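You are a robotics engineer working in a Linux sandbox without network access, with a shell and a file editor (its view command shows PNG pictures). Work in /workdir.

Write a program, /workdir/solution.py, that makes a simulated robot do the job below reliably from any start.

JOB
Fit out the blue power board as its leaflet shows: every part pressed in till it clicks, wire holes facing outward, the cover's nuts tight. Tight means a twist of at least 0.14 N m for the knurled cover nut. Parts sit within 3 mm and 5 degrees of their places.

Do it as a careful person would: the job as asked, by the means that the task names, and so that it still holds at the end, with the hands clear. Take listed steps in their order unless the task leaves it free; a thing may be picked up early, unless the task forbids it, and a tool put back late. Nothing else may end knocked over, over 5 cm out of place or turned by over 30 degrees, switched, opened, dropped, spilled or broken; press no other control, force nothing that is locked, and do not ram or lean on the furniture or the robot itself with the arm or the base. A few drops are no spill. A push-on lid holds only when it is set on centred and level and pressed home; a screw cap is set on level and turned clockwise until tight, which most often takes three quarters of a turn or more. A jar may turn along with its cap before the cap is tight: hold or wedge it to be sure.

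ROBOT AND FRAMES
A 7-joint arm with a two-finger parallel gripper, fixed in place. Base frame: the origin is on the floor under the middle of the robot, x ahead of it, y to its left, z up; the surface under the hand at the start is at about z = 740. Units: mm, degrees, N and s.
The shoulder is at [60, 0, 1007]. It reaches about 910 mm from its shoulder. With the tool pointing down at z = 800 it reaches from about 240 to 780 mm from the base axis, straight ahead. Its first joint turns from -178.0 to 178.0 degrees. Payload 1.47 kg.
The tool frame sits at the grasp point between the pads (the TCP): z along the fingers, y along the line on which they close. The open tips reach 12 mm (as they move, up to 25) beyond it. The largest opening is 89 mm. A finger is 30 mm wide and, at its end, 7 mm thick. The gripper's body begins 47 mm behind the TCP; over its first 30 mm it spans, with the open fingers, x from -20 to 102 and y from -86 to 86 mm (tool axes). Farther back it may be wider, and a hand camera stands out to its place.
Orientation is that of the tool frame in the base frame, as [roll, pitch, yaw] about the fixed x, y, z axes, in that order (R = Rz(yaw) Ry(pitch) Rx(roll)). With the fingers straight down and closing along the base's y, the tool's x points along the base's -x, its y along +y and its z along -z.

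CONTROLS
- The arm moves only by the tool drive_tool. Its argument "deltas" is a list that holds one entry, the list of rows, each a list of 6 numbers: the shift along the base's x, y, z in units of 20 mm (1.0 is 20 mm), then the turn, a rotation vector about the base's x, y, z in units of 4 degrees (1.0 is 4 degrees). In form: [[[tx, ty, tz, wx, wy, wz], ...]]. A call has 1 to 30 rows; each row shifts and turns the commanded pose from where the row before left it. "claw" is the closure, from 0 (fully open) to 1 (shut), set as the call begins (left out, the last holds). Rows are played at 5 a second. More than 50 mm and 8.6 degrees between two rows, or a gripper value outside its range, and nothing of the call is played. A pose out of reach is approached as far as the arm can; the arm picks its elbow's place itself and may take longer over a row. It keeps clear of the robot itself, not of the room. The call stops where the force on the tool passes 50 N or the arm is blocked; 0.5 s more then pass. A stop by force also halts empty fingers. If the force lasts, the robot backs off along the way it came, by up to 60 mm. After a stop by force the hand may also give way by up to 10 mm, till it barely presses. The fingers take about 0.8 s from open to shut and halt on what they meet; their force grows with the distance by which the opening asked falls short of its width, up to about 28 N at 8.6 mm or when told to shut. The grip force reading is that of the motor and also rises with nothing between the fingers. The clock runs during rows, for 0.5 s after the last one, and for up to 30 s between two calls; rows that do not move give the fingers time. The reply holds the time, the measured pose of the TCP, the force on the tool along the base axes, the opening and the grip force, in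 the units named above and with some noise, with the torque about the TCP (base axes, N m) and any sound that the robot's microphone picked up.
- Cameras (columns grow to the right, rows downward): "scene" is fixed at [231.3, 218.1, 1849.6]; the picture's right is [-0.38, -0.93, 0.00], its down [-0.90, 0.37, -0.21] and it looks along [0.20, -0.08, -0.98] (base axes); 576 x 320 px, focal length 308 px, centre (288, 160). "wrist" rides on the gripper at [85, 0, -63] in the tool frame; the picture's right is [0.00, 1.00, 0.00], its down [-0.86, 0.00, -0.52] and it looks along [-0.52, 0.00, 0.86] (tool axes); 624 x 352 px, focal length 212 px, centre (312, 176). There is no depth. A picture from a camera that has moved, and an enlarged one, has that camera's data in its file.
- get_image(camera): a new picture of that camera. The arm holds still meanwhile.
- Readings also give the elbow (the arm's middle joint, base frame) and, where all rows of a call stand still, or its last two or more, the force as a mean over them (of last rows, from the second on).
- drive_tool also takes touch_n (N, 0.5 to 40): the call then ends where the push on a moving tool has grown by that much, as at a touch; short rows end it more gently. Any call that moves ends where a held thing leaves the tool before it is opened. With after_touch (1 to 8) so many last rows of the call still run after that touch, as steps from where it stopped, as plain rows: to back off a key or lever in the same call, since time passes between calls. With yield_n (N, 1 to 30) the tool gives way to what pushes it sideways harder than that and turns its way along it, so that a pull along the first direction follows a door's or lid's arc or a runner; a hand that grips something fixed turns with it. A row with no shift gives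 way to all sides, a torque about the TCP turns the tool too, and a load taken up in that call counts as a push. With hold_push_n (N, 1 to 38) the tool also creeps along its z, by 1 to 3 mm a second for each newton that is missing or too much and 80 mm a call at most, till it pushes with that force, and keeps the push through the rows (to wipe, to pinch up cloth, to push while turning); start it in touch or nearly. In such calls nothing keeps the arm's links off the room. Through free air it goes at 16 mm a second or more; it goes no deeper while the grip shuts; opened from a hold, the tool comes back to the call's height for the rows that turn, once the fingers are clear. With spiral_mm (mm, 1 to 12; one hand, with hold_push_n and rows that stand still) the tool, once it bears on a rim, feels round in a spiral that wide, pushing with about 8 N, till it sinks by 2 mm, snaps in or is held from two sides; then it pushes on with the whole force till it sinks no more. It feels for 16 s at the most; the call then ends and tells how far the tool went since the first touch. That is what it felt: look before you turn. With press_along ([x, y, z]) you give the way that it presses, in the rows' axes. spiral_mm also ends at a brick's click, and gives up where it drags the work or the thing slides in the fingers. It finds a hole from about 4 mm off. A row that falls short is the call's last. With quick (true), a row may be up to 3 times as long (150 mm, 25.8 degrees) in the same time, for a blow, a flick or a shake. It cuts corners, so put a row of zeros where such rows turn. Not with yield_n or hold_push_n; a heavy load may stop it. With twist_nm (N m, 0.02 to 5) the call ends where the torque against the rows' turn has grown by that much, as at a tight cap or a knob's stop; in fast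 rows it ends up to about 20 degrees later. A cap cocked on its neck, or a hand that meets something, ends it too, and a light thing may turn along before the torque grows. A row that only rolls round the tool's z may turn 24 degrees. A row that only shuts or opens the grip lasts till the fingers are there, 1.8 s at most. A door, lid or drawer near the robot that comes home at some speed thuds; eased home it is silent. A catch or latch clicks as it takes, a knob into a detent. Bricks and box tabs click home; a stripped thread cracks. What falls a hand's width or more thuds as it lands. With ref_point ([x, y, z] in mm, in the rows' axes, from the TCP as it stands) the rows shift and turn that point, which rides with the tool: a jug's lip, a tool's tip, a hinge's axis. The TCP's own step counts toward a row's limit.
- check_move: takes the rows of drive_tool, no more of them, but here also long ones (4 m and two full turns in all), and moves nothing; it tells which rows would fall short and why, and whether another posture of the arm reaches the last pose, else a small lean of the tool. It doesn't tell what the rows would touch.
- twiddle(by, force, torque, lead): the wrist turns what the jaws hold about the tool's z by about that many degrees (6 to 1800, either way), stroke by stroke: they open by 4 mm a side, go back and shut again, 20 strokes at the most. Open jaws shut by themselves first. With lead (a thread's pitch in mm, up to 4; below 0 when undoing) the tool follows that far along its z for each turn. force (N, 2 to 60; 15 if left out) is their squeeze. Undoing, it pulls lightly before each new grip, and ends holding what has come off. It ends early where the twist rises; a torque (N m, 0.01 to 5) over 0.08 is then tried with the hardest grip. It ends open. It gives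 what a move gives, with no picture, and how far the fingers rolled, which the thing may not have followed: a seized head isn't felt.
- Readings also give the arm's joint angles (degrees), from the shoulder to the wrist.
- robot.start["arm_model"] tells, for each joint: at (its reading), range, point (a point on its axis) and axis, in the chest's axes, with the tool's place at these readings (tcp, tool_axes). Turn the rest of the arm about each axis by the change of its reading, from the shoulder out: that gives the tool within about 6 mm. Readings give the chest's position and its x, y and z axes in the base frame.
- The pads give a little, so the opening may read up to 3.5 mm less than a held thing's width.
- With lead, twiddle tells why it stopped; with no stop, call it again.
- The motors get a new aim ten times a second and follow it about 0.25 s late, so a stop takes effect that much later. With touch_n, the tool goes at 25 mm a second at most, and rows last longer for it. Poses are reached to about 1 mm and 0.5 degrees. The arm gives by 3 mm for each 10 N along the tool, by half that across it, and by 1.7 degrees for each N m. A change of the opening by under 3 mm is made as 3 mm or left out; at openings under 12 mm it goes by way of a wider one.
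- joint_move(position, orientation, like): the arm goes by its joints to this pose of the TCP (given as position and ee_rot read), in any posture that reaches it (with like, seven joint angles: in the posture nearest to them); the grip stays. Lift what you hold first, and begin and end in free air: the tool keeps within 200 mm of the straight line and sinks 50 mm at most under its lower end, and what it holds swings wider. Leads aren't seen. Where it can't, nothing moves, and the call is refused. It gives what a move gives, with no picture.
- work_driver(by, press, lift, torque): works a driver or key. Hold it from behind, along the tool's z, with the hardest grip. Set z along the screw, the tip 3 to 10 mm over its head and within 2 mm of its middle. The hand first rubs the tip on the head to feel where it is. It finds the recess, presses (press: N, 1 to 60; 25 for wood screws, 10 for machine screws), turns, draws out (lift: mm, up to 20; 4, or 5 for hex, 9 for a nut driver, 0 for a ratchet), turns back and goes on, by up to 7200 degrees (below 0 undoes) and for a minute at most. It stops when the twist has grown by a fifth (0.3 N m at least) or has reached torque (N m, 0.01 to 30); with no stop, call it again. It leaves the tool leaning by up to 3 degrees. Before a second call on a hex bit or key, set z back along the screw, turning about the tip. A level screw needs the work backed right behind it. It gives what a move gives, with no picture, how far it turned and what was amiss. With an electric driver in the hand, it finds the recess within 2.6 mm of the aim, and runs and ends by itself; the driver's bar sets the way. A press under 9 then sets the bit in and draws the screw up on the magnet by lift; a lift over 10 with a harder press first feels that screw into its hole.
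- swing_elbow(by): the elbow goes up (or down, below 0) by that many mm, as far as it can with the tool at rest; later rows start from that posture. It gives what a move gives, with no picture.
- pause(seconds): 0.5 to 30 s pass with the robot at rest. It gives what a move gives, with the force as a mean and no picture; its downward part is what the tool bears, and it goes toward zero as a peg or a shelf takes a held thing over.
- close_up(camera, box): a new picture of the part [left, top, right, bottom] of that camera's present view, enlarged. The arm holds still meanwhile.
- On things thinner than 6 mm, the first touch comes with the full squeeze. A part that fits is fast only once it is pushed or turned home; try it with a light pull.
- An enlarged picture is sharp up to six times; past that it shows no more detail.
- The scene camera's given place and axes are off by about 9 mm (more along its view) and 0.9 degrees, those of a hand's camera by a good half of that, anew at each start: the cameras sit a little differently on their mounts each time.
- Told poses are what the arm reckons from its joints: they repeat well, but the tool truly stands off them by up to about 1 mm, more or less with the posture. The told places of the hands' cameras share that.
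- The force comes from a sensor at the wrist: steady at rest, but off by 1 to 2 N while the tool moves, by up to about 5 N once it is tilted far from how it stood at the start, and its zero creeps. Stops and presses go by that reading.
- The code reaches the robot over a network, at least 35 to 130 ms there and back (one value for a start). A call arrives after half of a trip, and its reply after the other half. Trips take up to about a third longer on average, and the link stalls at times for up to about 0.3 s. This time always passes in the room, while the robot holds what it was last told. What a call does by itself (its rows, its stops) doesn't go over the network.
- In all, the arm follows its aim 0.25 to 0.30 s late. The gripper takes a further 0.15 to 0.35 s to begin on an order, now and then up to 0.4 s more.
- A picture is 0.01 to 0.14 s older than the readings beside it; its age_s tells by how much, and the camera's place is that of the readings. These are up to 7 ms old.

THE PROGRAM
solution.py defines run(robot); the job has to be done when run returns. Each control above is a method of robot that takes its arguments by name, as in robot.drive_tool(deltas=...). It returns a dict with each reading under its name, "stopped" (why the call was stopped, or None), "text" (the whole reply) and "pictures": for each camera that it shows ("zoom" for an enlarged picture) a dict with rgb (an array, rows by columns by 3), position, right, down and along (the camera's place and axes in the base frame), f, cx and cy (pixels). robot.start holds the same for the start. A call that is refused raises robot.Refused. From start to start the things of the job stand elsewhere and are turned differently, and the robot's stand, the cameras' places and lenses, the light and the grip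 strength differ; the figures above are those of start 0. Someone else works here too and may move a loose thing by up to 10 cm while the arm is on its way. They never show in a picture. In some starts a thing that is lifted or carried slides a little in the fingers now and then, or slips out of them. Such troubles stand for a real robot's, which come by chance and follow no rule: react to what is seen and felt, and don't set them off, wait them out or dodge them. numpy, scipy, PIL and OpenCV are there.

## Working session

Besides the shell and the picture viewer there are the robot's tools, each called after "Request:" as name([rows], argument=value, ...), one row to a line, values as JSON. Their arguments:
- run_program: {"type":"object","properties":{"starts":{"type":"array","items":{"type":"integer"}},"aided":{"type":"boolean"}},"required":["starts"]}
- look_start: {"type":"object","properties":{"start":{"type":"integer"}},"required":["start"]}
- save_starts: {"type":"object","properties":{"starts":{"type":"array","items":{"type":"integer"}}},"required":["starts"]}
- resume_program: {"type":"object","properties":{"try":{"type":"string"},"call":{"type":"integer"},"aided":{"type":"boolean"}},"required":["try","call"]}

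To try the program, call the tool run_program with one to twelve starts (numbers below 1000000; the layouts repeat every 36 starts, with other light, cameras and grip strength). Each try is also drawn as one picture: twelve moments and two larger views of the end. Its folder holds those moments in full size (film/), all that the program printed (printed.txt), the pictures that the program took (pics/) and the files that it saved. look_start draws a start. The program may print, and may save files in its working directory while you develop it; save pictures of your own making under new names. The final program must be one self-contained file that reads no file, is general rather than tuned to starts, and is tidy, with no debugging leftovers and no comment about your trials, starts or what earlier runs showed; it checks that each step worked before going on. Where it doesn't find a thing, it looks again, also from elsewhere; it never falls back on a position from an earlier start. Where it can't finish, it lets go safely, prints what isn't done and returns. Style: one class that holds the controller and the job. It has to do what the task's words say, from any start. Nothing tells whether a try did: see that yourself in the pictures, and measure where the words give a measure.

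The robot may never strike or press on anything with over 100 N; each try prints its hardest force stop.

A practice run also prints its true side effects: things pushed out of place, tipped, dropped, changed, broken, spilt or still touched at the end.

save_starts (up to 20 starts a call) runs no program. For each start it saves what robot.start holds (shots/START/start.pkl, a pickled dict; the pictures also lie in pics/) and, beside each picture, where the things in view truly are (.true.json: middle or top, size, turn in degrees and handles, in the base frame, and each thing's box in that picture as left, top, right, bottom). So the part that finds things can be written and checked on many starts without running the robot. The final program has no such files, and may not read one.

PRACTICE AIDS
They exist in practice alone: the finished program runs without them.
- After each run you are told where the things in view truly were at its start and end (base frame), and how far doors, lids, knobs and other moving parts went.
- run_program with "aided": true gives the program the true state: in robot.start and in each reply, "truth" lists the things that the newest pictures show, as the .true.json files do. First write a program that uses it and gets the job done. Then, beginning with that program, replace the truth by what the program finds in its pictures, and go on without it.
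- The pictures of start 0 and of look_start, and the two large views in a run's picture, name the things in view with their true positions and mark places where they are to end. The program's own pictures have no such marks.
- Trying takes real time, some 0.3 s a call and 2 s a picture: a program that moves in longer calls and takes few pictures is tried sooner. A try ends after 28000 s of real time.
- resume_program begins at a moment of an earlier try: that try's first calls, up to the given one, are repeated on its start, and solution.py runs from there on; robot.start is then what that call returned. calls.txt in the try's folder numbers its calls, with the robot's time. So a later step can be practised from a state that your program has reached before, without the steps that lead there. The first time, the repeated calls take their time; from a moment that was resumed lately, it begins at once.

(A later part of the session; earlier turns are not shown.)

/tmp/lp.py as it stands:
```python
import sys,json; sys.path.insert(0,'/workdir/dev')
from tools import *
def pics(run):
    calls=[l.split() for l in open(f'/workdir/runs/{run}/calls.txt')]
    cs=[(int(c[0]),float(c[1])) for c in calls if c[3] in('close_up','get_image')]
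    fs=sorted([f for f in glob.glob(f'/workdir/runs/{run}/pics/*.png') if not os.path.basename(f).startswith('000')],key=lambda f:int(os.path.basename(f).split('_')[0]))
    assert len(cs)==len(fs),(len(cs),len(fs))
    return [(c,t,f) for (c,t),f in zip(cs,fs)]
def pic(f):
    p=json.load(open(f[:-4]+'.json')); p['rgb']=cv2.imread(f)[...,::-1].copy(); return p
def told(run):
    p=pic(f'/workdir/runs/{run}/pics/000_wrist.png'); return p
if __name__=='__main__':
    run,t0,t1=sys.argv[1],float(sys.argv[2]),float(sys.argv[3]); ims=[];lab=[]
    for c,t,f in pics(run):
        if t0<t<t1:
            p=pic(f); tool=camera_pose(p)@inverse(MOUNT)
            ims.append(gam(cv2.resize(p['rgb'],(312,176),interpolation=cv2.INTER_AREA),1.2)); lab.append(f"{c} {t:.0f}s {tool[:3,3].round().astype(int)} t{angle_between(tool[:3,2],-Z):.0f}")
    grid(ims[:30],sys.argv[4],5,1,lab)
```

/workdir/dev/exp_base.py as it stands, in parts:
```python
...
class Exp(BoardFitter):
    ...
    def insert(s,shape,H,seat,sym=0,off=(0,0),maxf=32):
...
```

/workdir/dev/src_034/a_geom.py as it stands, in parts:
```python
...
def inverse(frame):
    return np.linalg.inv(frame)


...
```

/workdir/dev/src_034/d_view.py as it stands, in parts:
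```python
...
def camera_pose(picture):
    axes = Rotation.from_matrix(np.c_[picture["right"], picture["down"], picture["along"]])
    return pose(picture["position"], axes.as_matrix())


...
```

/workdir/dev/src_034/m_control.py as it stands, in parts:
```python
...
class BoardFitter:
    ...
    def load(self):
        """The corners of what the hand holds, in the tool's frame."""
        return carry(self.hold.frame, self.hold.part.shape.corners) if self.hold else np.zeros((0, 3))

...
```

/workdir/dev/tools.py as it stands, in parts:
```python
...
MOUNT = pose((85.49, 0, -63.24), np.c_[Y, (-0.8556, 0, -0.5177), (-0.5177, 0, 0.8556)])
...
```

```bash
cd /workdir; sed -n 2330,2712p solution.py
```

```text
        part.frame = on_support(shape, found.frame, self.scene(part).terrain)
        sunk = part.frame[2, 3] - found.frame[2, 3]
        if abs(lowest) < 1.8 and sunk < 2 and shape is not COVER:
            self.level_camera(sunk)

    def level_camera(self, sunk):
        """Corrects the camera's place, so that on the whole things are seen neither in nor over the table."""
        self.levelled += 1
        self.mount = shifted(self.mount, -Z * sunk / (self.levelled + 2))

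    def see_hold(self, *views):
        """Finds how the held part sits in the fingers; it may have slid."""
        hold, down = self.hold, -self.tool[2, :3]
        downs = [hold.down, hold.down + down, down] if hold.carried else []
        hold.down, hold.carried = down, False
        frame, hold.share = match_held(views, hold.part.shape, hold.frame, downs)
        if hold.share > 0.22:
            hold.frame = frame
        for view in views:
            view.screens.append((view.tool @ hold.frame, hold.part.shape.boxes))

    def look_at_hold(self):
        shape, frame = self.hold.part.shape, self.tool @ self.hold.frame
        if shape is COVER:
            self.see_hold(*[self.look(carry(frame, (x, 0, 10)), 22) for x in (-87, 87)])
        else:
            self.see_hold(self.look(carry(frame, shape.middle), shape.radius + 8))

    def see_board(self, *views):
        """The board's pose as the arm meets it in this posture."""
        frame, share = match_board(views, self.board.frame)
        self.board_doubted = share < 0.27 or gap(frame, self.board.frame)[0] > 2.5
        if share < 0.27:
            raise Trouble("the board isn't where it was")
        return frame

    # ------------------------------------------------------------ handling

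    def pick(self, part, grasp):
        """Takes a part, after a last look at it, and lifts it."""
        part.shoves = min(part.shoves, 1)
        self.grip(grasp.opening)
        self.travel(shifted(grasp.tool, grasp.up * 40))
        middle = carry(part.frame, part.shape.middle)
        change = last_change(self.look(middle, part.shape.radius + 12, part), part)
        if change is None:
            part.failed.append(grasp.tool)
            raise Trouble("it doesn't look as it did")
        target, part.frame = change @ grasp.tool, change @ part.frame
        self.line(shifted(target, grasp.up * 24), 8, touch_n=6)
        self.settle(shifted(target, grasp.up * 24))
        room = hand_room(self.scene(part).terrain, grasp.tool, (grasp.width, grasp.opening))
        if self.touch(shifted(target, grasp.up * (-2.4 if room < 1.2 else 0)), 2.5):
            error = self.tool[2, 3] - 0.4 - (target[2, 3] - room)
            target = shifted(target, Z * error * (abs(error) < 1.5 and room < 1.2))
            if target[2, 3] - self.tool[2, 3] > 0.5:
                self.shift(Z * (target[2, 3] - self.tool[2, 3] - 0.2))
        else:
            self.line(target, 4)
        if (self.tool[:3, 3] - target[:3, 3]) @ grasp.up < 2.5:
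            self.grip(0)
        if not grasp.width - (3.1 if grasp.width > 8 else 2.7) < self.opening < max(grasp.span + 1, grasp.width + 2.1):
            part.failed.append(grasp.tool)
            self.grip(grasp.opening)
            self.shift(grasp.up * 40)
            raise Trouble("the jaws didn't get it")
        squared = self.opening < grasp.width + 0.3 * (grasp.span - grasp.width)
        frame = inverse(self.tool) @ (target @ grasp.held if squared else part.frame)
        body = part.shape.body.mean(0)
        frame[1, 3] += (carry(grasp.held, body) - carry(frame, body))[1]
        self.hold, part.frame = Record(part=part, frame=frame, width=self.opening, carried=False), None
        self.shift(grasp.up * 10, 5)
        self.shift(grasp.up * 35, 18)
        self.look_at_hold()

    def shove(self, part, plan):
        """Shoves a part over what it lies on."""
        part.shoves += 1
        self.grip(WIDEST)
        self.travel(shifted(plan.tool, Z * 16))
        self.settle(shifted(plan.tool, Z * 16))
        if not self.touch(shifted(plan.tool, Z * -1.5), 2.5):
            self.play(np.zeros((3, 6)))
            if self.force[2] > 0.5:
                self.shift(Z * (0.5 + 0.3 * self.force[2]))
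        first = self.tool
        self.shift(plan.stroke, 2.5, touch_n=3.5)
        short = length(plan.stroke) - gap(first, self.tool)[0]
        self.shift(unit(plan.stroke) * -1.5)
        self.shift(Z * 35, 12)
        part.frame, part.failed = shifted(part.frame, unit(plan.way) * max(0, length(plan.way) - short)), []

    def drag(self, part, plan):
        """Draws a flat part over the table with the shut fingertips."""
        part.shoves += 1
        self.grip(0)
        self.travel(shifted(plan.tool, Z * 14))
        self.settle(shifted(plan.tool, Z * 14))
        if self.touch(shifted(plan.tool, Z * -3), 2.5):
            for _ in range(5):
                if self.force[2] < 3:
                    self.play([np.r_[-0.8 * Z, 0, 0, 0], np.zeros(6), np.zeros(6)])
            self.shift(plan.way, 2.5, touch_n=9)
            part.frame, part.failed = shifted(part.frame, 0.8 * plan.way), []
        self.shift(Z * 35, 12)

    def put_down(self):
        """Sets the held part down, as near to upright as this hold allows."""
        hold = self.hold
        frame = choose_rest(self.scene(), hold.part, hold.frame, hold.width)
        if frame is None:
            raise Trouble("there is no room to put it down")
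        hold.part.rests.append(frame)
        self.travel(shifted(frame, Z * 22) @ inverse(hold.frame))
        self.look_at_hold()
        target = frame @ inverse(hold.frame)
        self.line(shifted(target, Z * 12), 5)
        self.settle(shifted(target, Z * 12))
        self.touch(shifted(target, Z * -1.5), 1.5, 1.5)
        self.let_go(10)
        self.shift(Z * 35, 12)

    def hover(self, seat, height):
        """Brings the held part over its seat, and returns the seat as the camera sees it from there."""
        hold, on_board = self.hold, inverse(self.board.frame) @ seat
        hold.seat = seat
        self.travel(shifted(seat, Z * (height + 45)) @ inverse(hold.frame))
        wide = self.look(seat[:3, 3], 105, self.board)
        wide.screens.append((self.tool @ hold.frame, hold.part.shape.boxes))
        seat = self.see_board(wide) @ on_board
        self.come_down(shifted(seat, Z * height) @ inverse(hold.frame))
        if hold.part.shape is COVER:
            self.look_at_hold()
            near = self.look(seat[:3, 3], 95, self.board)
            near.screens.append((self.tool @ hold.frame, COVER.boxes))
        else:
            near = self.look(seat[:3, 3] + Z * (height - 3), 38, self.board)
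            self.see_hold(near)
        self.check_hold()
        return sharpen_board([near, wide], seat @ inverse(on_board)) @ on_board

    def check_hold(self):
        """Makes sure that the held part, which may have slid or turned, can still be fitted."""
        hold, shape = self.hold, self.hold.part.shape
        tool = shifted(hold.seat, Z * max(shape.caught + 1.5, 6)) @ inverse(hold.frame)
        if not upright(shape, hold.frame) or hand_room(self.scene().terrain, tool, (hold.width,)) < 0:
            raise Trouble("it has shifted in the fingers")
        if hold.share < 0.42 and shape is not COVER and hold.part.doubts < 2:
            hold.part.doubts += 1
            raise Trouble("it isn't clear how it sits in the fingers")

    def lower_onto(self, seat, clear, rim, deep, limit):
        """Lowers the held part from a clear height to its seat, and feels about for the way in till it
        clicks or gets below the height deep. Above the height rim it is pressed gently."""
        def height():
            return (self.tool @ self.hold.frame)[2, 3] - seat[2, 3]

        tries = [(0, 0, 0), (1.8, 0, 0), (-1.8, 0, 0), (0, 1.6, 0), (0, -1.6, 0), (3.4, 0, 0), (-3.4, 0, 0)]
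        if self.hold.part.shape is BUZZER:
            tries[1:1] = [(0, 0, 14), (0, 0, -14)]
        ways, clicks = unit(self.tool[:3, :2].T * (1, 1, 0)), self.clicks
        for aside, across, yaw in tries:
            start = shifted(seat @ flat_pose(0, 0, clear, yaw), (aside, across) @ ways) @ inverse(self.hold.frame)
            self.line(start, 3)
            self.settle(start, 0.4, 3)
            self.touch(shifted(start, Z * -(clear + 1)), 2.5)
            if self.clicks == clicks:
                self.push(height, rim, limit)
            if self.clicks > clicks or height() < deep:
                return
            self.shift(Z * (clear + 1 - height()), 4)
            self.look_at_hold()
            self.check_hold()
        self.board_doubted = True
        raise Trouble("it doesn't go in")

    def seated_pose(self, part, seat):
        """A part's pose against its seat, seen from where the hand is, or None if it isn't there."""
        view = self.look(carry(seat, part.shape.body.mean(0)), part.shape.radius + 10, part)
        return match_seated(view, part.shape, seat)

    def press_in(self, part, seat):
        """Presses the held part into its socket, and tells whether it clicked."""
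        shape = part.shape
        seat = self.hover(seat, shape.pins + 9)
        clicks = self.clicks
        self.lower_onto(seat, shape.pins + 3.5, shape.pins - 0.6, shape.caught + 1, 21)
        self.let_go(6)
        self.shift(Z * (shape.body[1, 2] + 18), 12)
        return self.clicks > clicks

    def press_home(self, part, seat):
        """Gives a part that stands in its socket the last push, with the shut fingertips."""
        shape, scene = part.shape, self.scene(part)
        top = carry(part.frame, Z * shape.body[1, 2])
        yaws = yaw_of(seat) + np.arange(0, 360, 90) + 90 * (part.colour == "green")
        tools = pose(np.r_[top[:2], seat[2, 3] + shape.body[1, 2] + tip_of(0)], [hand_down(yaw) for yaw in yaws])
        costs = np.array([0, 1, 0, 1]) + 9 * (hand_room(scene.terrain, tools, (0,)) < 0)
        home = tools[cheapest(scene.arm, scene.terrain, scene.joints, tools, costs) or 0]
        above = shifted(home, Z * (part.frame[2, 3] - seat[2, 3] + 4))
        self.grip(0)
        self.travel(shifted(above, Z * 12))
        self.line(above, 6)
        self.settle(above)
        clicks = self.clicks
        self.touch(home, 2.5)
        if self.clicks == clicks:
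            self.push(lambda: self.tool[2, 3] - home[2, 3], 99, 36, True)
        left = self.tool[2, 3] - home[2, 3]
        self.shift(Z * 25, 12)
        if self.clicks == clicks:
            self.grip(45)
            off = self.seated_pose(part, seat)
            if off is None or off[2, 3] > 0.9 or abs(left) > 1.5:
                raise Trouble("it hasn't clicked home")

    def put_on_cover(self, part, seat):
        """Lowers the held cover over the studs."""
        seat = self.hover(seat, STUD_TOP - COVER_REST - 7)
        self.lower_onto(seat, STUD_TOP - COVER_REST - 10, 1.8, 1.8, 5)
        self.let_go(8)
        self.shift(Z * 35, 12)

    def screw_on(self, part, seat):
        """Slips the held nut onto its stud and tightens it."""
        seat = self.hover(seat, STUD_TOP - seat[2, 3] + TABLE + 7)
        self.lower_onto(seat, STUD_TOP - COVER_REST - 15 + 2.5, 9, 9, 7)
        if (self.tool @ self.hold.frame)[2, 3] < seat[2, 3] + 0.3:
            raise Trouble("it slides past the thread")
        self.let_go(9)
        self.tighten(part, seat)

    def tighten(self, part, seat):
        """Turns the nut between the open jaws till the twist has twice risen to what is asked."""
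        start, tight = pose(seat[:3, 3] + Z * (5 + tip_of(22)), hand_down(yaw_of(self.tool))), 0
        for _ in range(7):
            self.line(start, 3)
            self.settle(start, 0.3)
            stopped = self.note(self.robot.twiddle(by=1440, force=15, torque=TIGHT, lead=0.8))["stopped"]
            tight = tight + 1 if "rose to the torque" in (stopped or "") else 0
            if tight == 2 or self.opening < 18:
                break
        self.shift(Z * 35, 12)
        off = self.seated_pose(part, seat)
        if tight < 2 or off is None or off[2, 3] > 4:
            raise Trouble("it isn't tight on the cover")

    def finish(self, part):
        """Takes up the work on a part that is already in its socket or on a stud; tells whether it was."""
        for other in (other for other in self.parts if other is part or other.shape is part.shape is NUT):
            for seat in seats_of(other, self.board):
                off, turned = (inverse(seat) @ part.frame)[:3, 3], gap(seat, part.frame)[1]
                if part.shape.pins and length(off[:2]) < 2.5 and off[2] < part.shape.pins - 0.4 and turned < 12:
                    self.press_home(part, seat)
                    return True
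                if part.shape is NUT and length(off[:2]) < 4.5 and off[2] < 11 and part.frame[2, 2] > 0.8:
                    if other.fitted:
                        self.lose(part, f"that is the {other.name}")
                    part.seat, other.seat = other.seat, part.seat
                    seat = shifted(seat, np.r_[part.frame[:2, 3] - seat[:2, 3], 0])
                    self.grip(36)
                    self.travel(pose(seat[:3, 3] + Z * (9 + tip_of(22)), hand_down(bearing_of(seat[:3, 3]))))
                    self.tighten(part, seat)
                    return True
        return False

    # ------------------------------------------------------------ the job

    def make_room(self, part):
        """Moves aside a loose neighbour that keeps the jaws from a part; tells whether there is one."""
        loose = [other for other in self.parts if other is not part and other.frame is not None and not other.fitted]
        for other in sorted(loose, key=lambda other: gap(other.frame, part.frame)[0])[:3]:
            grasp = gap(other.frame, part.frame)[0] < 130 and choose_grasp(self.scene(part, other), part)
            if grasp and grasp.risk < RISKY:
                self.inspect(other)
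                grasp = choose_grasp(self.scene(other), other, False)
                if grasp:
                    self.pick(other, grasp)
                    self.put_down()
                    return True
        return False

    def take(self, part, to_fit):
        """Picks a part up or, if it lies awkwardly, makes that easier. Tells whether it is held."""
        scene = self.scene(part)
        grasp = choose_grasp(scene, part, to_fit)
        if part.shape is COVER and grasp is None and part.shoves < 4 and part.frame[2, 3] < TABLE + 2:
            plan = choose_drag(scene, part)
            if plan:
                self.drag(part, plan)
                return False
        if grasp is None or grasp.risk > RISKY:
            plan = part.shoves < 2 and part.shape is not COVER and choose_shove(scene, part, 3)
            if not plan and (grasp is None or len(part.failed) > 1):
                if self.make_room(part):
                    return False
                plan = part.shape is not COVER and choose_shove(scene, part, -12)
            if plan:
                self.shove(part, plan)
                return False
        if grasp is None:
            self.foreign = trimmed(self.foreign, part.frame[:3, 3])
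            raise Trouble("the jaws can't get at it")
        self.pick(part, grasp)
        return True

    def advance(self, part):
        """Takes a part and fits it or, if it doesn't lie right for that, sets it down better.
        Tells whether it is fitted."""
        for aside in (0, 9, -9):
            if self.stale or part.frame is None:
                self.survey(aside)
        if part.frame is None:
            part.rounds += ROUNDS // 2
            raise Trouble("it isn't to be seen")
        if self.board_doubted:
            self.measure_fixture(self.board)
            self.board_doubted = False
        self.inspect(part)
        if self.finish(part):
            return True
        to_fit = part.shape is not BUZZER or leaning(part.frame) or part.rounds > 5
        if not self.take(part, to_fit):
            return False
        seat = seat_for(self.scene(), part, self.hold.frame, self.hold.width, 0.9) if to_fit else None
        if seat is None:
            self.put_down()
            return False
        if part.shape.pins:
            return self.press_in(part, seat)
        (self.put_on_cover if part.shape is COVER else self.screw_on)(part, seat)
        return True

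    def free_hand(self):
        """Puts down whatever the hand holds, and takes the hand up."""
        for _ in range(3):
            try:
                self.rise(self.scene())
                if self.hold:
                    self.put_down()
                    self.rise(self.scene())
                return
            except (Trouble, self.robot.Refused) as trouble:
                print(f"While freeing the hand: {trouble}")

    def fit(self, part):
        """Goes for a part till it is fitted, or has had its rounds or its time."""
        until = min(self.reply["clock"] + PATIENCE, WORKDAY)
        while not part.fitted and part.rounds < ROUNDS and self.reply["clock"] < until:
            part.rounds += 1
            try:
                if self.advance(part):
                    part.fitted, part.frame = True, self.board.frame @ part.seat
            except (Trouble, self.robot.Refused) as trouble:
                print(f"{part.name}: {trouble}")
                self.free_hand()

    def do_step(self, parts):
        """Fits the parts of one of the leaflet's steps, and tells whether all of them are in."""
        # The leaning hand needs the next socket empty, and its wrist is freer facing away from the base.
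        inward = parts[0].shape is FUSE and self.board.frame[:2, 0] @ unit(self.board.frame[:2, 3]) < -0.5
        for part in parts[::-1] if inward else parts:
            self.fit(part)
        return all(part.fitted for part in parts)

    def fit_out(self):
        """Works through the leaflet's steps in their order."""
        for aside in (0, 9, -9):
            try:
                if self.stale:
                    self.survey(aside)
            except (Trouble, self.robot.Refused) as trouble:
                print(f"While looking over the table: {trouble}")
        for parts in self.steps:
            if self.board.frame is None or not self.do_step(parts):
                break
        self.free_hand()
        left = [part.name for part in self.parts if not part.fitted]
        print("Not fitted: " + ", ".join(left) if left else "The board is fitted out.")


def run(robot):
    BoardFitter(robot).fit_out()
```

```bash
cd /workdir; export OMP_NUM_THREADS=1; for s in 213 191 200 196; do echo "== $s"; head -c 1500 runs/034_start$s/printed.txt | head -5; grep -n "joint_move" runs/034_start$s/calls.txt | wc -l; done; head -3 runs/034_start191/calls.txt | cut -c1-250; grep -n -i "stop" runs/034_start191/calls.txt | grep -v -i touch | cut -c1-220 | head; ls runs/034_start191; python3 /tmp/lp.py 034_start213 1250 1380 /tmp/a213.png; python3 /tmp/lp.py 034_start200 2450 2680 /tmp/a200.png
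```

```text
== 213
blue fuse: the jaws can't get at it
blue fuse: the jaws can't get at it
blue fuse: the jaws can't get at it
blue fuse: the jaws can't get at it
blue fuse: the jaws can't get at it
242
== 191
red fuse: it doesn't look as it did
blue fuse: the arm was stopped on its way
blue fuse: it isn't to be seen
blue fuse: it isn't where it was seen
blue fuse: it isn't where it was seen
441
== 200
red fuse: the hand met something on its way down
yellow fuse: it isn't where it was seen
yellow fuse: it isn't where it was seen
yellow fuse: it isn't where it was seen
yellow fuse: it isn't where it was seen
820
== 196
blue fuse: it slipped out of the fingers
cover: it doesn't look as it did
cover: it slipped out of the fingers
left nut: it doesn't go in
left nut: it doesn't go in
327
1 3.8 s joint_move
2 6.3 s drive_tool
3 6.4 s close_up
calls.txt
film
film.png
pics
printed.txt
solution.py
```

View /workdir/runs/034_start196/film.png

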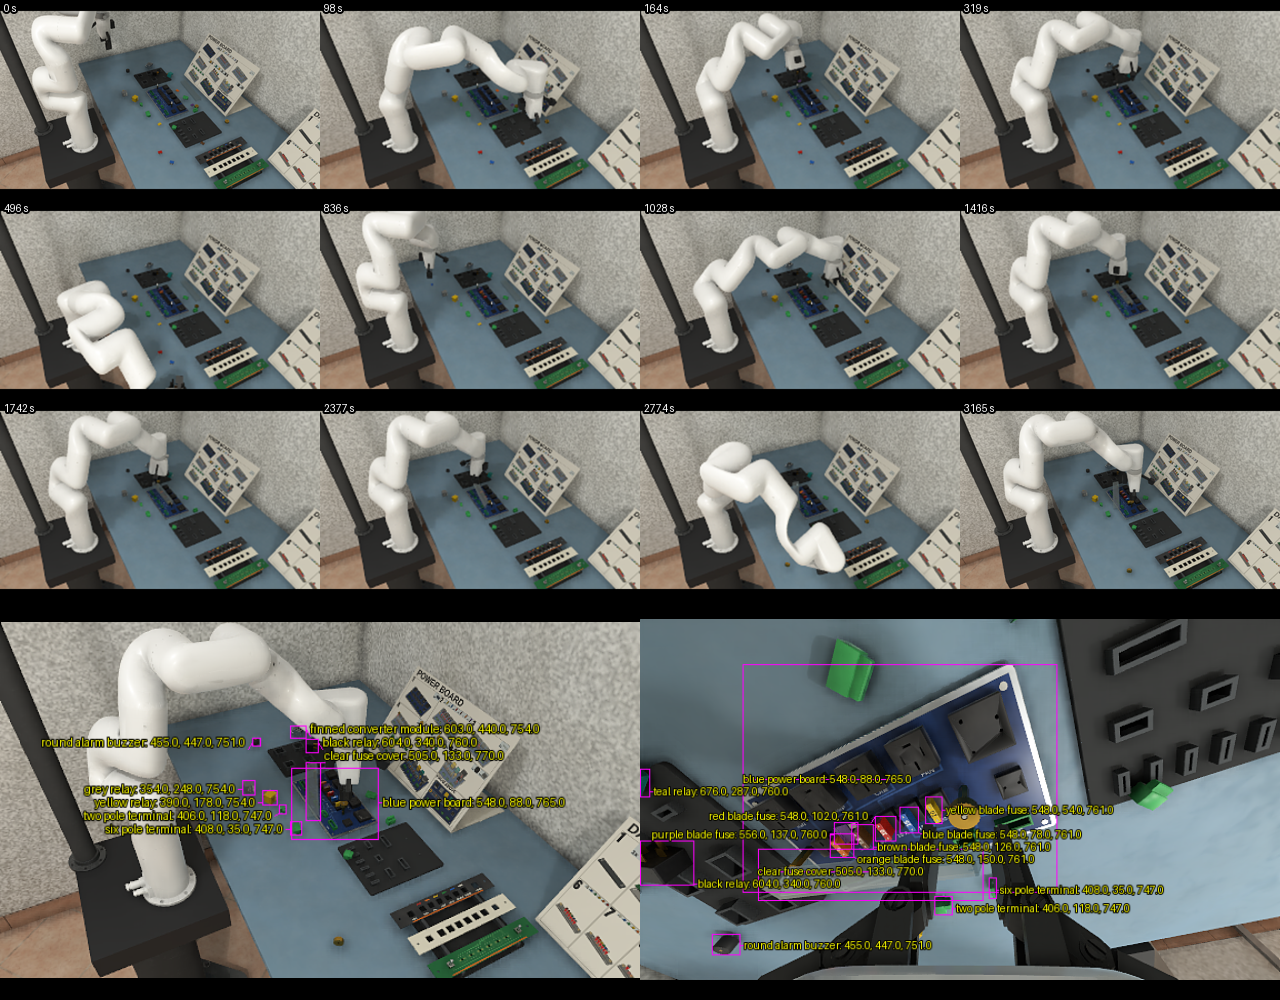

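View /tmp/a213.png

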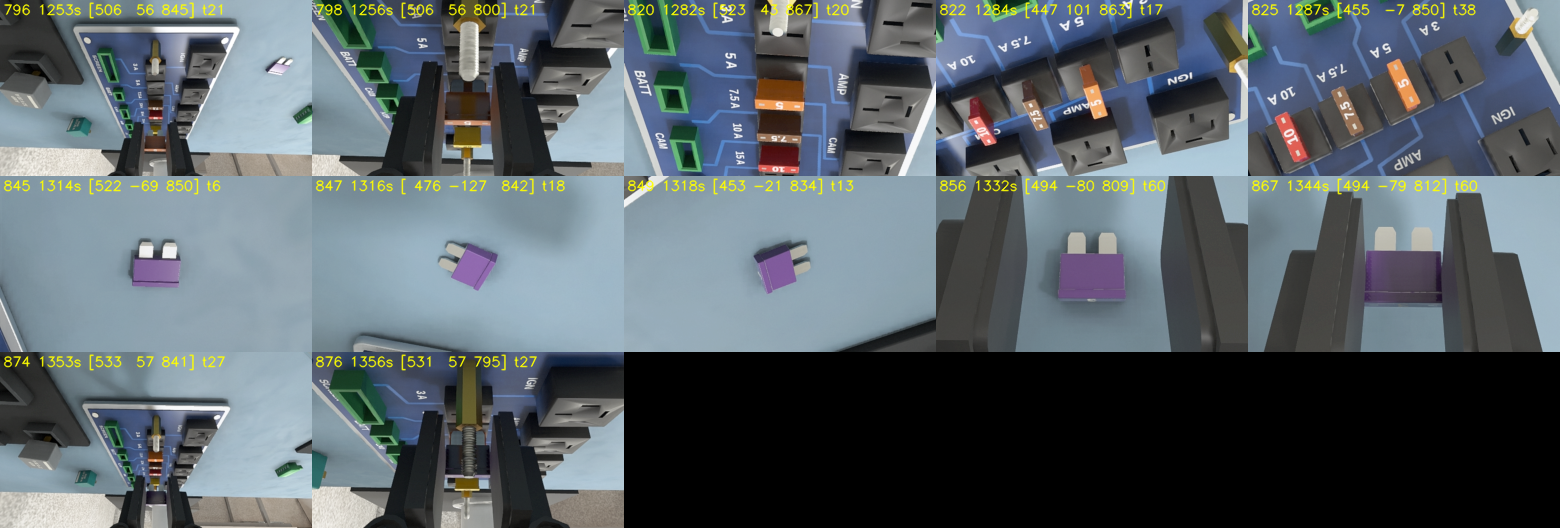

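View /tmp/a200.png

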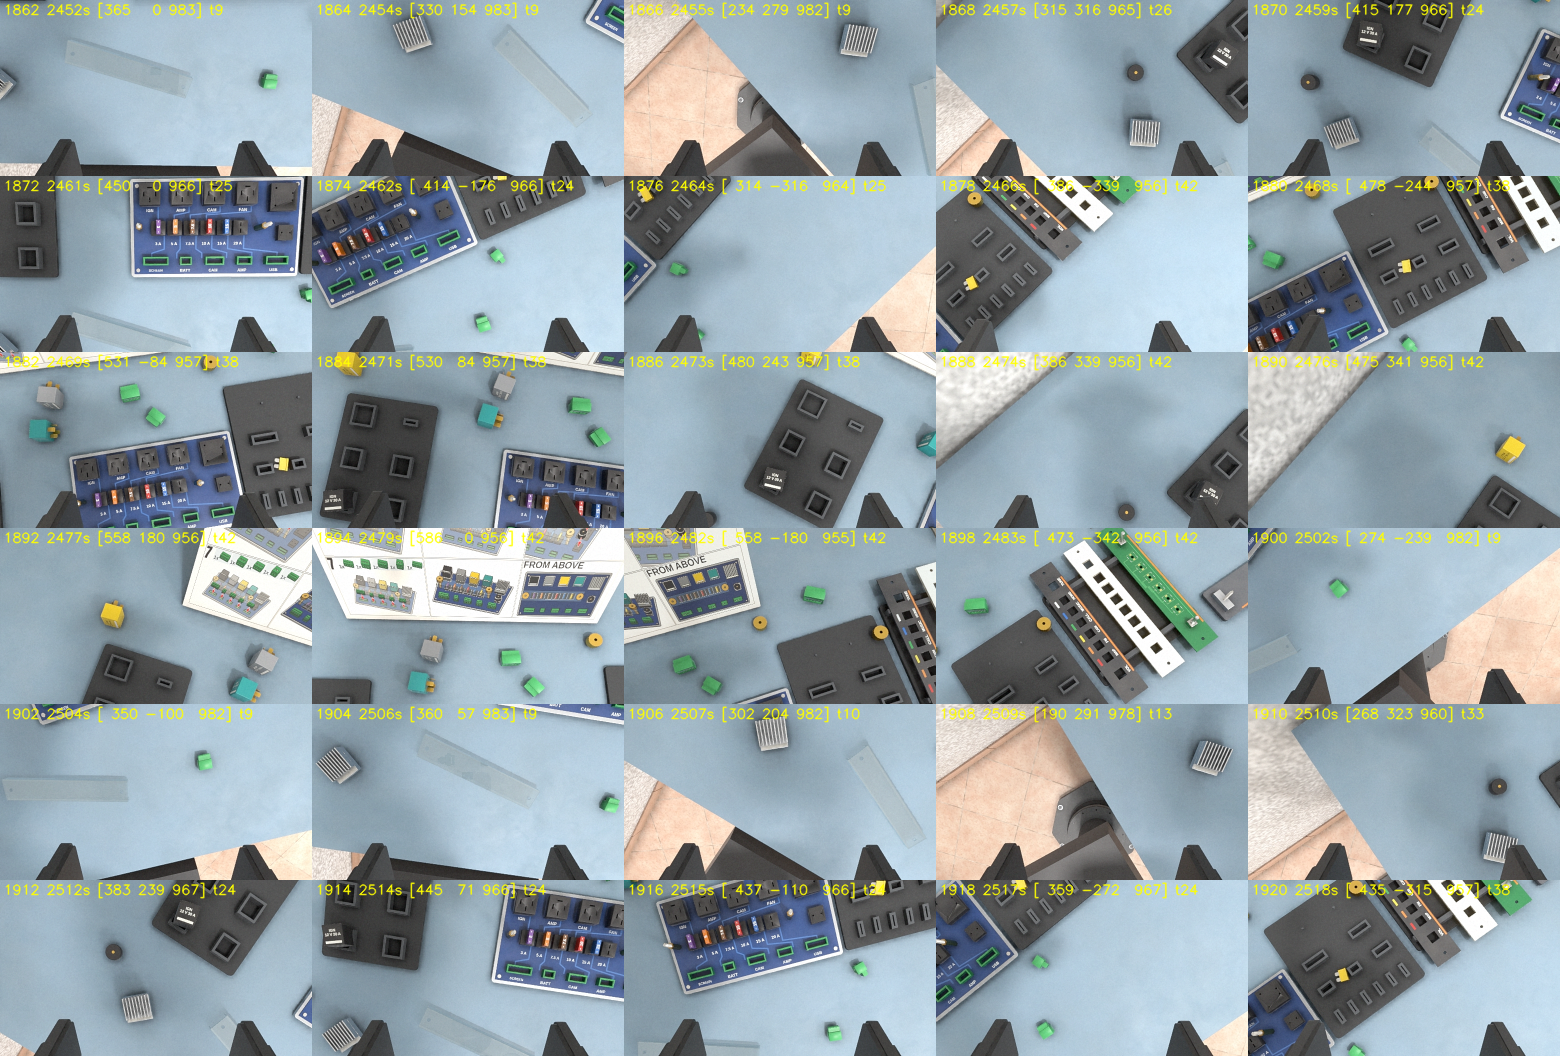

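```bash
cd /workdir; export OMP_NUM_THREADS=1; cat > /tmp/seq.py <<'E'
import sys; sys.path.insert(0,'/tmp')
from lp import *
run=sys.argv[1]; t1=float(sys.argv[2]); t0=float(sys.argv[3]) if len(sys.argv)>3 else 0
out=[];sv=0
for c,t,f in pics(run):
    if not t0<t<t1: continue
    p=json.load(open(f[:-4]+'.json')); tool=camera_pose(p)@inverse(MOUNT)
    if tool[2,3]>945: sv+=1; continue
    if sv: out.append(f"<S{sv}>"); sv=0
    out.append(f"{t:.0f}:{tool[0,3]:.0f},{tool[1,3]:.0f},{tool[2,3]:.0f}")
print(' '.join(out))
E
python3 /tmp/seq.py 034_start200 1500; echo; python3 /tmp/seq.py 034_start191 2200; echo;  python3 /tmp/seq.py 034_start213 500; echo; python3 /tmp/seq.py 034_start196 1500
```

```text
9:519,1,898 11:519,1,898 13:519,1,898 <S21> 83:415,-367,843 85:415,-367,843 88:415,-367,843 90:583,1,916 92:488,-92,894 96:467,132,867 100:580,-102,865 104:541,-266,914 107:692,-243,896 110:642,202,900 112:553,312,905 116:489,175,896 119:376,-95,831 124:438,-20,801 129:316,13,799 144:353,-98,803 160:353,-98,807 167:547,110,839 170:547,106,794 199:583,67,901 202:570,-67,910 205:505,-62,901 208:520,75,844 210:572,111,844 214:491,177,812 217:563,-35,916 219:535,120,893 221:434,1,894 <S21> 304:673,-176,832 307:657,-256,820 311:656,-182,828 339:702,-173,833 343:715,-229,815 348:682,-151,830 351:667,-175,829 354:706,-155,828 359:633,-127,812 389:685,-160,828 393:699,-55,800 399:649,-78,807 410:707,-135,803 426:706,-136,807 433:545,46,843 436:546,47,798 465:523,52,848 467:574,92,847 472:489,160,801 502:545,-164,835 505:626,-146,822 509:544,-139,830 520:564,-174,809 536:563,-174,814 544:354,-307,788 563:371,-314,830 566:324,-276,825 571:387,-219,800 584:342,-330,803 600:342,-330,807 609:544,20,841 612:545,19,797 640:540,36,853 642:553,99,845 645:543,64,850 646:507,69,903 649:617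,-9,910 652:468,-128,867 677:544,40,829 690:544,39,833 693:543,39,843 696:544,40,799 724:423,-103,829 727:392,-155,827 731:384,-71,819 746:403,-145,802 762:402,-146,808 771:544,-5,843 774:544,-2,798 801:563,-35,917 803:536,119,894 806:435,-0,894 809:531,-1,848 811:581,47,845 816:539,125,801 <S21> 901:488,-219,880 903:552,-44,916 905:419,-93,888 909:592,-229,900 911:586,-340,917 914:388,-313,825 920:488,-170,802 924:533,-79,851 927:592,-140,834 956:637,-221,832 958:648,-301,826 962:561,-262,813 973:635,-254,810 989:635,-252,814 996:344,-326,785 1011:371,-315,830 1014:324,-276,825 1019:386,-219,801 1033:342,-329,803 1049:341,-330,807 1057:546,-119,842 1060:547,-116,799 1090:580,-118,917 1091:453,-98,899 1095:471,42,867 1100:457,-36,802 1104:563,-92,851 1106:559,-13,834 1139:550,-283,837 1143:591,-234,827 1146:561,-261,833 <S42> 1260:559,-287,837 1263:495,-276,828 1267:525,-338,817 <S42> 1378:558,-286,838 1380:495,-276,830 1384:523,-338,817 <S42> 1498:559,-287,837

6:520,0,902 8:520,0,902 11:520,0,902 <S21> 86:345,-435,846 88:345,-435,846 90:345,-435,846 93:587,-79,917 95:569,62,927 99:498,58,918 103:589,-172,917 106:576,-294,932 108:371,-268,837 111:563,61,877 115:524,229,931 117:674,206,914 120:672,-317,847 122:649,-378,843 126:601,-354,837 135:667,-368,810 151:667,-368,814 160:314,-416,792 179:305,-425,848 181:259,-378,841 184:245,-457,825 200:323,-417,806 215:324,-416,810 223:547,101,843 226:548,99,799 250:560,28,934 252:602,-99,911 255:507,-82,919 258:525,58,867 260:578,103,868 265:486,182,817 267:464,133,879 270:527,-49,933 272:646,62,910 275:538,83,858 277:560,144,852 279:445,117,833 292:549,108,818 306:550,109,824 320:322,-336,796 336:319,-315,854 340:435,-282,800 344:410,-414,804 354:340,-331,807 369:339,-330,810 378:548,98,844 380:548,94,798 408:563,29,933 410:603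,-98,911 413:508,-81,918 417:466,-267,854 419:552,-234,831 424:517,-154,799 427:582,-94,879 430:542,-272,933 432:695,-242,914 441:458,-271,811 457:457,-271,816 463:323,-337,792 482:303,-329,845 484:367,-324,841 487:292,-242,824 498:311,-355,806 514:311,-356,810 522:545,27,845 525:548,30,800 555:508,-83,919 556:621,4,927 560:465,132,879 564:486,160,815 569:541,55,868 572:600,123,850 605:428,-365,849 608:373,-330,844 613:440,-254,799 625:405,-361,807 640:406,-363,812 646:361,-369,789 661:359,-346,846 666:438,-279,793 670:430,-451,814 687:343,-376,806 702:342,-375,810 710:545,5,843 713:546,6,799 741:546,27,870 743:559,93,860 746:537,54,866 748:500,59,919 749:614,-19,928 752:461,-149,880 776:548,27,834 786:548,27,840 790:547,27,849 793:546,29,804 822:417,-233,847 823:328,-232,839 827:368,-157,840 839:398,-222,807 851:398,-223,812 859:321,-363,790 875:319,-379,847 877:280,-329,843 880:221,-392,818 894:335,-355,807 902:425,-312,793 904:312,-347,847 907:352,-398,841 919:338,-354,806 932:337,-355,811 939:544,-19,845 942:546,-14,799 972:569,-46,934 974:534,112,911 977:439,-18,912 980:535,-19,864 982:587,38,862 987:536,126,813 990:465,136,880 993:527,-46,933 994:646,63,910 1024:565,-170,850 1027:664,-117,816 1030:624,-194,845 1039:580,-183,816 1055:579,-183,821 1062:319,-363,793 1082:287,-346,844 1083:349,-373,845 1087:359,-264,811 1100:338,-356,806 1115:337,-357,811 1122:543,-41,845 1125:544,-41,799 1154:552,-18,869 1156:488,1,858 1160:562,99,813 <S21> 1240:487,-200,894 1242:556,-28,932 1244:422,-75,905 1249:584,-204,917 1250:573,-322,933 1254:370,-299,837 <S63> 1458:448,-191,834 1461:495,-92,869 1463:426,-138,850 <S63> 1660:486,-122,859 1663:542,-91,856 1665:441,-57,841 <S63> 1867:646,-192,794 1871:689,-325,818 1873:726,-208,838 1882:765,-254,811 1890:693,-327,816 1895:651,-194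,793 1900:738,-281,842 <S21> 1972:553,265,930 1974:609,124,914 1978:495,164,913 1984:664,-314,822 1988:730,-290,837 1991:697,-328,840 2002:759,-343,812 2019:761,-343,816 2028:364,-368,793 2047:359,-346,846 2054:439,-279,794 2059:431,-451,814 2075:348,-383,806 2090:348,-383,811 2098:545,-132,843 2101:548,-130,800

6:522,1,901 8:522,1,901 10:522,1,901 <S21> 80:422,-364,846 82:422,-364,846 84:422,-364,846 87:457,-33,922 89:455,110,935 91:294,133,899 97:594,-163,920 98:586,-293,941 101:376,-270,848 105:569,61,887 108:522,237,936 110:681,216,922 116:695,-195,845 118:725,-242,849 121:673,-317,802 131:736,-214,808 145:737,-216,811 153:329,-338,789 171:338,-361,853 173:297,-298,846 178:269,-448,805 193:345,-332,807 208:344,-332,810 218:368,51,843 221:369,51,798 244:526,-251,858 249:416,-323,809 252:547,-349,835 278:417,-299,809 282:531,-225,858 283:550,-325,834 285:632,-240,938 287:445,-340,888 290:501,-190,917 301:526,-204,852 302:548,-290,851 306:414,-305,809 308:444,-327,889 311:594,-192,938 312:647,-355,913 322:555,-229,853 324:491,-292,851 326:481,-252,852 335:482,-252,853 336:560,-241,855 340:516,-121,809 352:516,-119,810 355:506,-241,859 357:597,-216,841 366:510,-253,859 368:565,-202,848 370:527,-205,853 379:527,-205,853 381:548,-290,851 385:414,-305,809 395:413,-305,809 399:527,-230,858 400:546,-331,834 410:531,-242,859 412:460,-221,848 417:413,-305,809 429:414,-304,809 432:526,-231,858 434:546,-332,835 444:531,-243,859 445:460,-221,848 450:413,-304,809 462:414,-305,809 466:526,-231,858 467:545,-331,834 477:531,-243,859 478:461,-221,848 483:414,-304,809 495:414,-304,809 499:526,-231,858

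6:521,-1,901 8:521,-1,901 10:521,-1,901 <S21> 81:375,-450,846 83:375,-450,846 85:375,-450,846 87:573,9,910 90:577,139,922 92:423,160,887 96:588,-104,923 98:570,-255,911 102:495,-173,907 105:573,244,907 106:571,355,926 109:371,331,832 114:663,-10,837 117:666,58,817 121:679,-30,834 132:665,11,808 143:664,11,813 165:547,198,840 168:549,197,796 196:673,136,837 197:607,132,833 202:660,79,818 212:654,143,808 228:654,143,812 234:327,368,789 248:326,384,838 250:285,334,832 254:304,365,839 265:342,368,807 279:343,367,810 288:549,127,846 290:548,128,800 318:574,119,854 321:572,209,837 324:456,180,838 354:557,-245,836 357:641,-222,819 360:554,-280,832 386:514,-255,838 388:561,-208,830 391:533,-225,835 421:456,-255,838 424:414,-197,827 428:490,-193,818 437:453,-252,808 452:453,-253,812 459:336,-399,789 476:320,-387,837 478:386,-381,833 481:312,-297,813 493:329,-412,807 508:328,-412,811 516:548,104,844 518:548,106,800 546:511,113,856 548:569,145,859 550:489,209,827 580:353,-214,838 584:441,-186,816 590:356,-98,788 600:361,-192,806 615:360,-192,810 622:548,80,844 624:549,82,799 652:515,88,857 653:572,123,858 656:492,187,826 684:387,-288,836 687:341,-240,828 694:378,-168,786 704:392,-266,808 718:393,-266,812 <S21> 779:614,92,860 781:551,79,853 787:610,-17,810 800:601,93,830 812:601,92,836 819:320,366,790 837:321,382,838 839:279,332,833 842:301,363,838 854:336,359,806 869:336,360,810 877:548,57,845 880:548,58,800 908:520,62,856 909:575,101,857 912:493,166,823 944:442,-64,837 948:467,-1,813 954:445,-111,830 967:430,-38,809 981:431,-37,813 987:548,30,841 990:549,31,796 1014:675,61,877 1017:724,137,891 1019:602,186,840 1028:720,106,810 1035:689,85,889 1038:644,229,840 1040:731,151,888 1052:731,121,816 1065:731,121,822 1065:731,121,822 1068:548,114,865 1071:548,114,820 1071:548,114,820 1072:548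,114,819 1085:550,115,819 1085:550,115,819 1097:550,120,820 1097:550,120,820 1110:551,119,826 1110:551,119,826 1124:553,118,826 1124:553,118,826 1136:548,118,829 1136:548,118,829 1149:551,121,829 1149:551,121,829 <S21> 1213:517,182,889 1215:567,59,877 1218:477,100,876 1230:545,174,824 1247:545,174,830 1247:545,174,830 1250:549,131,866 1253:549,130,821 1253:549,130,821 1254:549,130,821 1277:662,-6,838 1279:715,-57,837 1283:628,-125,802 1298:678,-28,810 1310:679,-29,815 1314:550,203,873 1318:549,202,828 1340:549,202,824 1359:552,204,821 1373:547,201,820 1386:551,201,821 1399:549,202,821 1411:551,205,821 1421:547,199,821 1427:316,368,788 1446:585,120,923 1448:455,101,906 1451:475,-49,874 1458:419,319,794 1461:311,353,843 1464:353,403,837 1489:317,369,810
```

```bash
cd /workdir; grep -n "^def " solution.py | awk -F'[ (]' '{printf "%s%s ", $1,$2}' | sed 's/def//g'; echo; for f in match_closely take_stock find_fixture match_nearby same_place choose_shove; do awk "/^def $f\\(/{p=1;print;next} /^def |^# ---|^class /{p=0} p" solution.py; done
```

```text
17:turn 22:turn_vector 26:pose 34:flat_pose 38:inverse 42:carry 53:shifted 57:unit 61:length 65:angle_between 69:yaw_of 73:gap 78:aligning 90:edge 98:box_edges 118:outline 126:rectangle 131:circle 141:cylinder_edges 152:block 156:disc_blocks 162:box_points 170:make_shape 177:hidden 192:seen_edges 225:solid_shape 231:board_shape 248:tray_shape 256:box_corners 260:part_shape 277:drum 281:blade 286:fuse_shape 296:relay_shape 303:terminal_shape 314:module_shape 321:buzzer_shape 328:nut_shape 335:cover_shape 354:job_parts 376:tip_of 382:hand_boxes 395:hand_points 403:finger_shape 419:camera_pose 424:make_view 432:softened 436:slopes_of 452:project 459:rays 464:on_level 470:sample 479:in_sight 490:find_edges 523:edge_weights 529:levers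 534:moved 538:fit_shape 563:fit_mount 598:colour_cast 610:chroma_of 616:tinge_of 621:add_colours 633:paint 642:open_mask 652:tone_of 657:add_backdrop 678:likeness 701:ridges 713:make_patch 739:sphere_points 745:edge_worth 750:aspects 763:coarse_poses 798:edge_support 812:silhouette 819:rate 836:best_of 840:refine 846:rotations_of 857:grid_places 863:match_part 881:stripe_sign 893:telling_marks 900:best_turn 910:across_fins 922:shade_of 935:colour_gap 949:hand_down 954:bearing_of 958:wrapped 962:arm_record 970:forward 981:postures 1006:bent_to 1018:joint_route 1029:viewing_pose 1036:survey_stations 1052:table_grid 1057:cells 1064:mosaic 1082:rectangles 1104:views_of 1114:likely_shifts 1136:fit_fixture 1144:find_fixture 1157:find_cover 1168:carve 1185:bulky 1191:peaks 1199:signs_of 1211:keepsake 1216:add_changes 1226:new_signs_of 1231:plausible 1238:take_stock 1280:within 1287:same_place 1293:over 1298:match_nearby 1306:still_there 1314:leaning 1319:match_closely 1338:true_identity 1354:match_cover 1370:last_change 1384:match_held 1413:match_board 1422:sharpen_board 1428:match_seated 1438:skin 1449:widened 1453:footprint 1461:strangers 1473:trimmed 1478:spurs 1485:out_of_bounds 1493:make_terrain 1508:clearance 1513:hand_room 1522:reachable 1528:arm_room 1541:bearing_spots 1555:jaw_options 1578:grasp_rotations 1589:hand_corners 1593:resting_ways 1615:upright 1621:grasps_of 1662:seats_of 1668:cheapest 1681:strain 1686:fitting_costs 1699:seat_for 1709:free_spots 1724:next_grasps 1735:places_for 1766:much_the_same 1772:choose_rest 1791:choose_grasp 1818:roomier_ways 1841:choose_shove 1877:choose_drag 1896:on_support 1906:in_the_open 1913:viewpoints 1943:way_out 1953:route_to 2711:run 
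def match_closely(views, part, spot):
    """A part's pose near a spot, or None."""
    shape = part.shape
    found = refine(views, shape, part.colour, part.frame)
    for radius in (11, 26):
        found = best_of(found, match_part(views, shape, part.colour, spot, radius))
        if found.share > 0.5 and found.fill > 0.5:
            break
    found = best_turn(views, found)
    found = refine(views, shape, part.colour, found.frame, 1.2)
    if shape is MODULE:
        found = across_fins(views, found)
    if shape is BUZZER and leaning(found.frame):
        axis = found.frame[:3, 2]
        pins = unit(np.cross(axis, Z))
        found.frame = pose(found.frame[:3, 3], np.c_[pins, np.cross(axis, pins), axis])
    return found if found.share > 0.3 and found.fill > 0.4 and found.score > 20 else None


def take_stock(views, missing, known, signs_in, least, shunned, ground):
    """Looks for the missing parts where their signs pass least, away from the known ones, and gives
    each that it finds its pose. Two maps tell where not to look, and how high a part may lie."""
    colours = sorted({part.colour for part in missing})

    def all_signs(view):
        signs = np.dstack([signs_in(view, colour) for colour in colours])
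        view.likeness = {}
        return signs

    maps, _ = mosaic(views, all_signs, 2, TABLE + 8)
    maps = cv2.GaussianBlur(maps, (0, 0), 1.6).reshape(maps.shape)
    taken, scores, matches = [(part.shape, part.frame) for part in known], [], []
    for value, spot in peaks(maps.max(2), np.kron(shunned, np.ones((2, 2), bool)), least)[:10 + 3 * len(missing)]:
        near = views_of(views, spot + Z * 14, 4)
        spot[2] += min(50, ground[cells(ground, spot)])
        signs = dict(zip(colours, maps[tuple(((spot[:2] - CORNER) / 2).astype(int))]))
        kinds = {(id(part.shape), part.colour): part for part in missing if signs[part.colour] > 0.6 * value
                 and all(length(spot[:2] - place[:2]) > 15 for place in part.refuted)}
        if not near or not kinds or any(within(shape, frame, spot, 5) for shape, frame in taken):
            continue
        slack, share = (spot[2] - TABLE) / 4 + 2, 0.3 if value > 0.85 else 0.6
        tried = {kind: match_part(near, part.shape, part.colour, spot, slack + share * part.shape.radius, False)
                 for kind, part in kinds.items()}
        best = best_of(*tried.values())
        if best.fill > 0.3:
            best = best_of(best, match_part(near, best.shape, best.colour, carry(best.frame, best.shape.middle), 4))
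        tried[id(best.shape), best.colour] = best
        middle = carry(best.frame, best.shape.middle)
        if not plausible(best) or any(within(shape, frame, middle, 2) for shape, frame in taken):
            continue
        taken.append((best.shape, best.frame))
        shade = shade_of(near, best)
        row = [tried.get((id(part.shape), part.colour)) for part in missing]
        scores.append([0 if found is None or found.score < 0.6 * best.score else
                       found.score * np.exp(-(colour_gap(shade, found.colour) / 0.3) ** 2) for found in row])
        matches.append(row)
    for i, j in zip(*linear_sum_assignment(np.reshape(scores, (-1, len(missing))), maximize=True)):
        if scores[i][j] > 5:
            missing[j].frame = matches[i][j].frame


def find_fixture(views, filled, cell, shape):
    """The pose of the board or of a tray, or None; filled is the map of what isn't bare table."""
    best, least = None, 0.3
    for contrast, guess in rectangles(filled, cell, shape.size, 4):
        near = views_of(views, guess[:3, 3], 4, -30)
        for yaw in (0, 180) * bool(near and contrast > 0.6):
            rough, _ = fit_shape(near, shape.plate, guess @ flat_pose(0, 0, 0, yaw), (8, 6, 4, 3, 2), FLAT)
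            frame, share = fit_fixture(near, shape, rough, 10)
            if share > least:
                best, least = frame, share
    return best


def match_nearby(views, fixture):
    """The pose of the board or a tray from close views of a bit of it; None if it has moved far."""
    frame, drift = fit_shape(views, fixture.shape, fixture.frame, (2.5, 1.6, 1, 0.7, 0.5), (2, 2, 0.4, 0.2, 0.2, 0.7))
    if edge_support(views, fixture.shape, frame, drift)[1] < 0.43:
        return None
    return flat_pose(*frame[:2, 3], TABLE, yaw_of(frame))


def same_place(fixture, frame):
    """Whether a new pose of the board or a tray is the old one; a tray's is taken either way round."""
    off, turned = gap(fixture.frame, frame)
    return off < 5 and min(turned, 180 - turned) < 3


def choose_shove(scene, part, least):
    """How to shove a part into the open with one finger of the open hand, which is rolled so that the
    other finger stays high: the pose to begin in, the hand's way and the part's; or None."""
    terrain, shape, choices = scene.terrain, part.shape, []
    points, middle = carry(part.frame, skin(shape)), carry(part.frame, shape.body.mean(0))
    top, crowded = points[length(points[:, :2] - middle[:2]) < 6, 2].max(), Record(**vars(terrain))
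    crowded.snug = terrain.snug.copy()
    for spread in sphere_points(14) * (1.8, 1.8, 0):
        np.maximum.at(crowded.snug, cells(crowded.snug, points + spread), (points[:, 2] - TABLE).astype(np.float32))
    holds = [(yaw, tilt, edge, side) for yaw in range(0, 360, 30) for side in (-1, 1)
             for tilt, edge in ((0, 0), (0, 12), (0, -12), (18, -15), (-18, 15), (38, -15), (-38, 15))]
    yaws, tilts, edges, sides = np.array(holds).T
    leaning_hands = turn(Z * yaws[:, None]) @ DOWN @ turn(X * 10 * sides[:, None]) @ turn(Y * tilts[:, None])
    tips = np.c_[edges, sides * (WIDEST / 2 + 3.5), np.full(len(holds), tip_of(WIDEST))]
    fitting = (leaning_hands[:, 0, 2] > -0.4) & (leaning_hands[:, 0, 2] < 0.2)
    for worth, way in sorted(roomier_ways(terrain, part, least), key=lambda pair: -pair[0]):
        if len(choices) > 400:
            break
        hands, along = turn(Z * bearing_of(way)) @ leaning_hands[fitting], unit(way)
        rear = ((middle - points) @ along).max()
        for back in (5, 8, 13, 21):
            tools = pose(middle - along * (rear + back) - np.einsum("nij,nj->ni", hands, tips[fitting]), hands)
            rooms = [hand_room(terrain, shifted(tools, share * (way + along * back)), (WIDEST,))
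                     for share in np.linspace(0, 1, 15)]
            lift = 0.5 - np.min(rooms + [hand_room(crowded, tools, (WIDEST,))], 0)
            bite = np.minimum(top - middle[2] - lift, 6)
            costs = (1.5 * (6 - bite) - 3 * np.abs(along @ hands)[:, 1] + np.abs(edges[fitting]) / 10
                     + back / 8 - worth / 3)
            choices += [(costs[k], shifted(tools[k], Z * lift[k]), way + along * (back - 3), way)
                        for k in np.flatnonzero(bite > 2.2)]
    for _, tool, stroke, way in sorted(choices, key=lambda choice: choice[0])[:300]:
        if reachable(scene.arm, terrain, shifted(tool, np.array([Z * 60, Z * 0, stroke])))[1].all():
            return Record(tool=tool, stroke=stroke, way=way)
    return None
```

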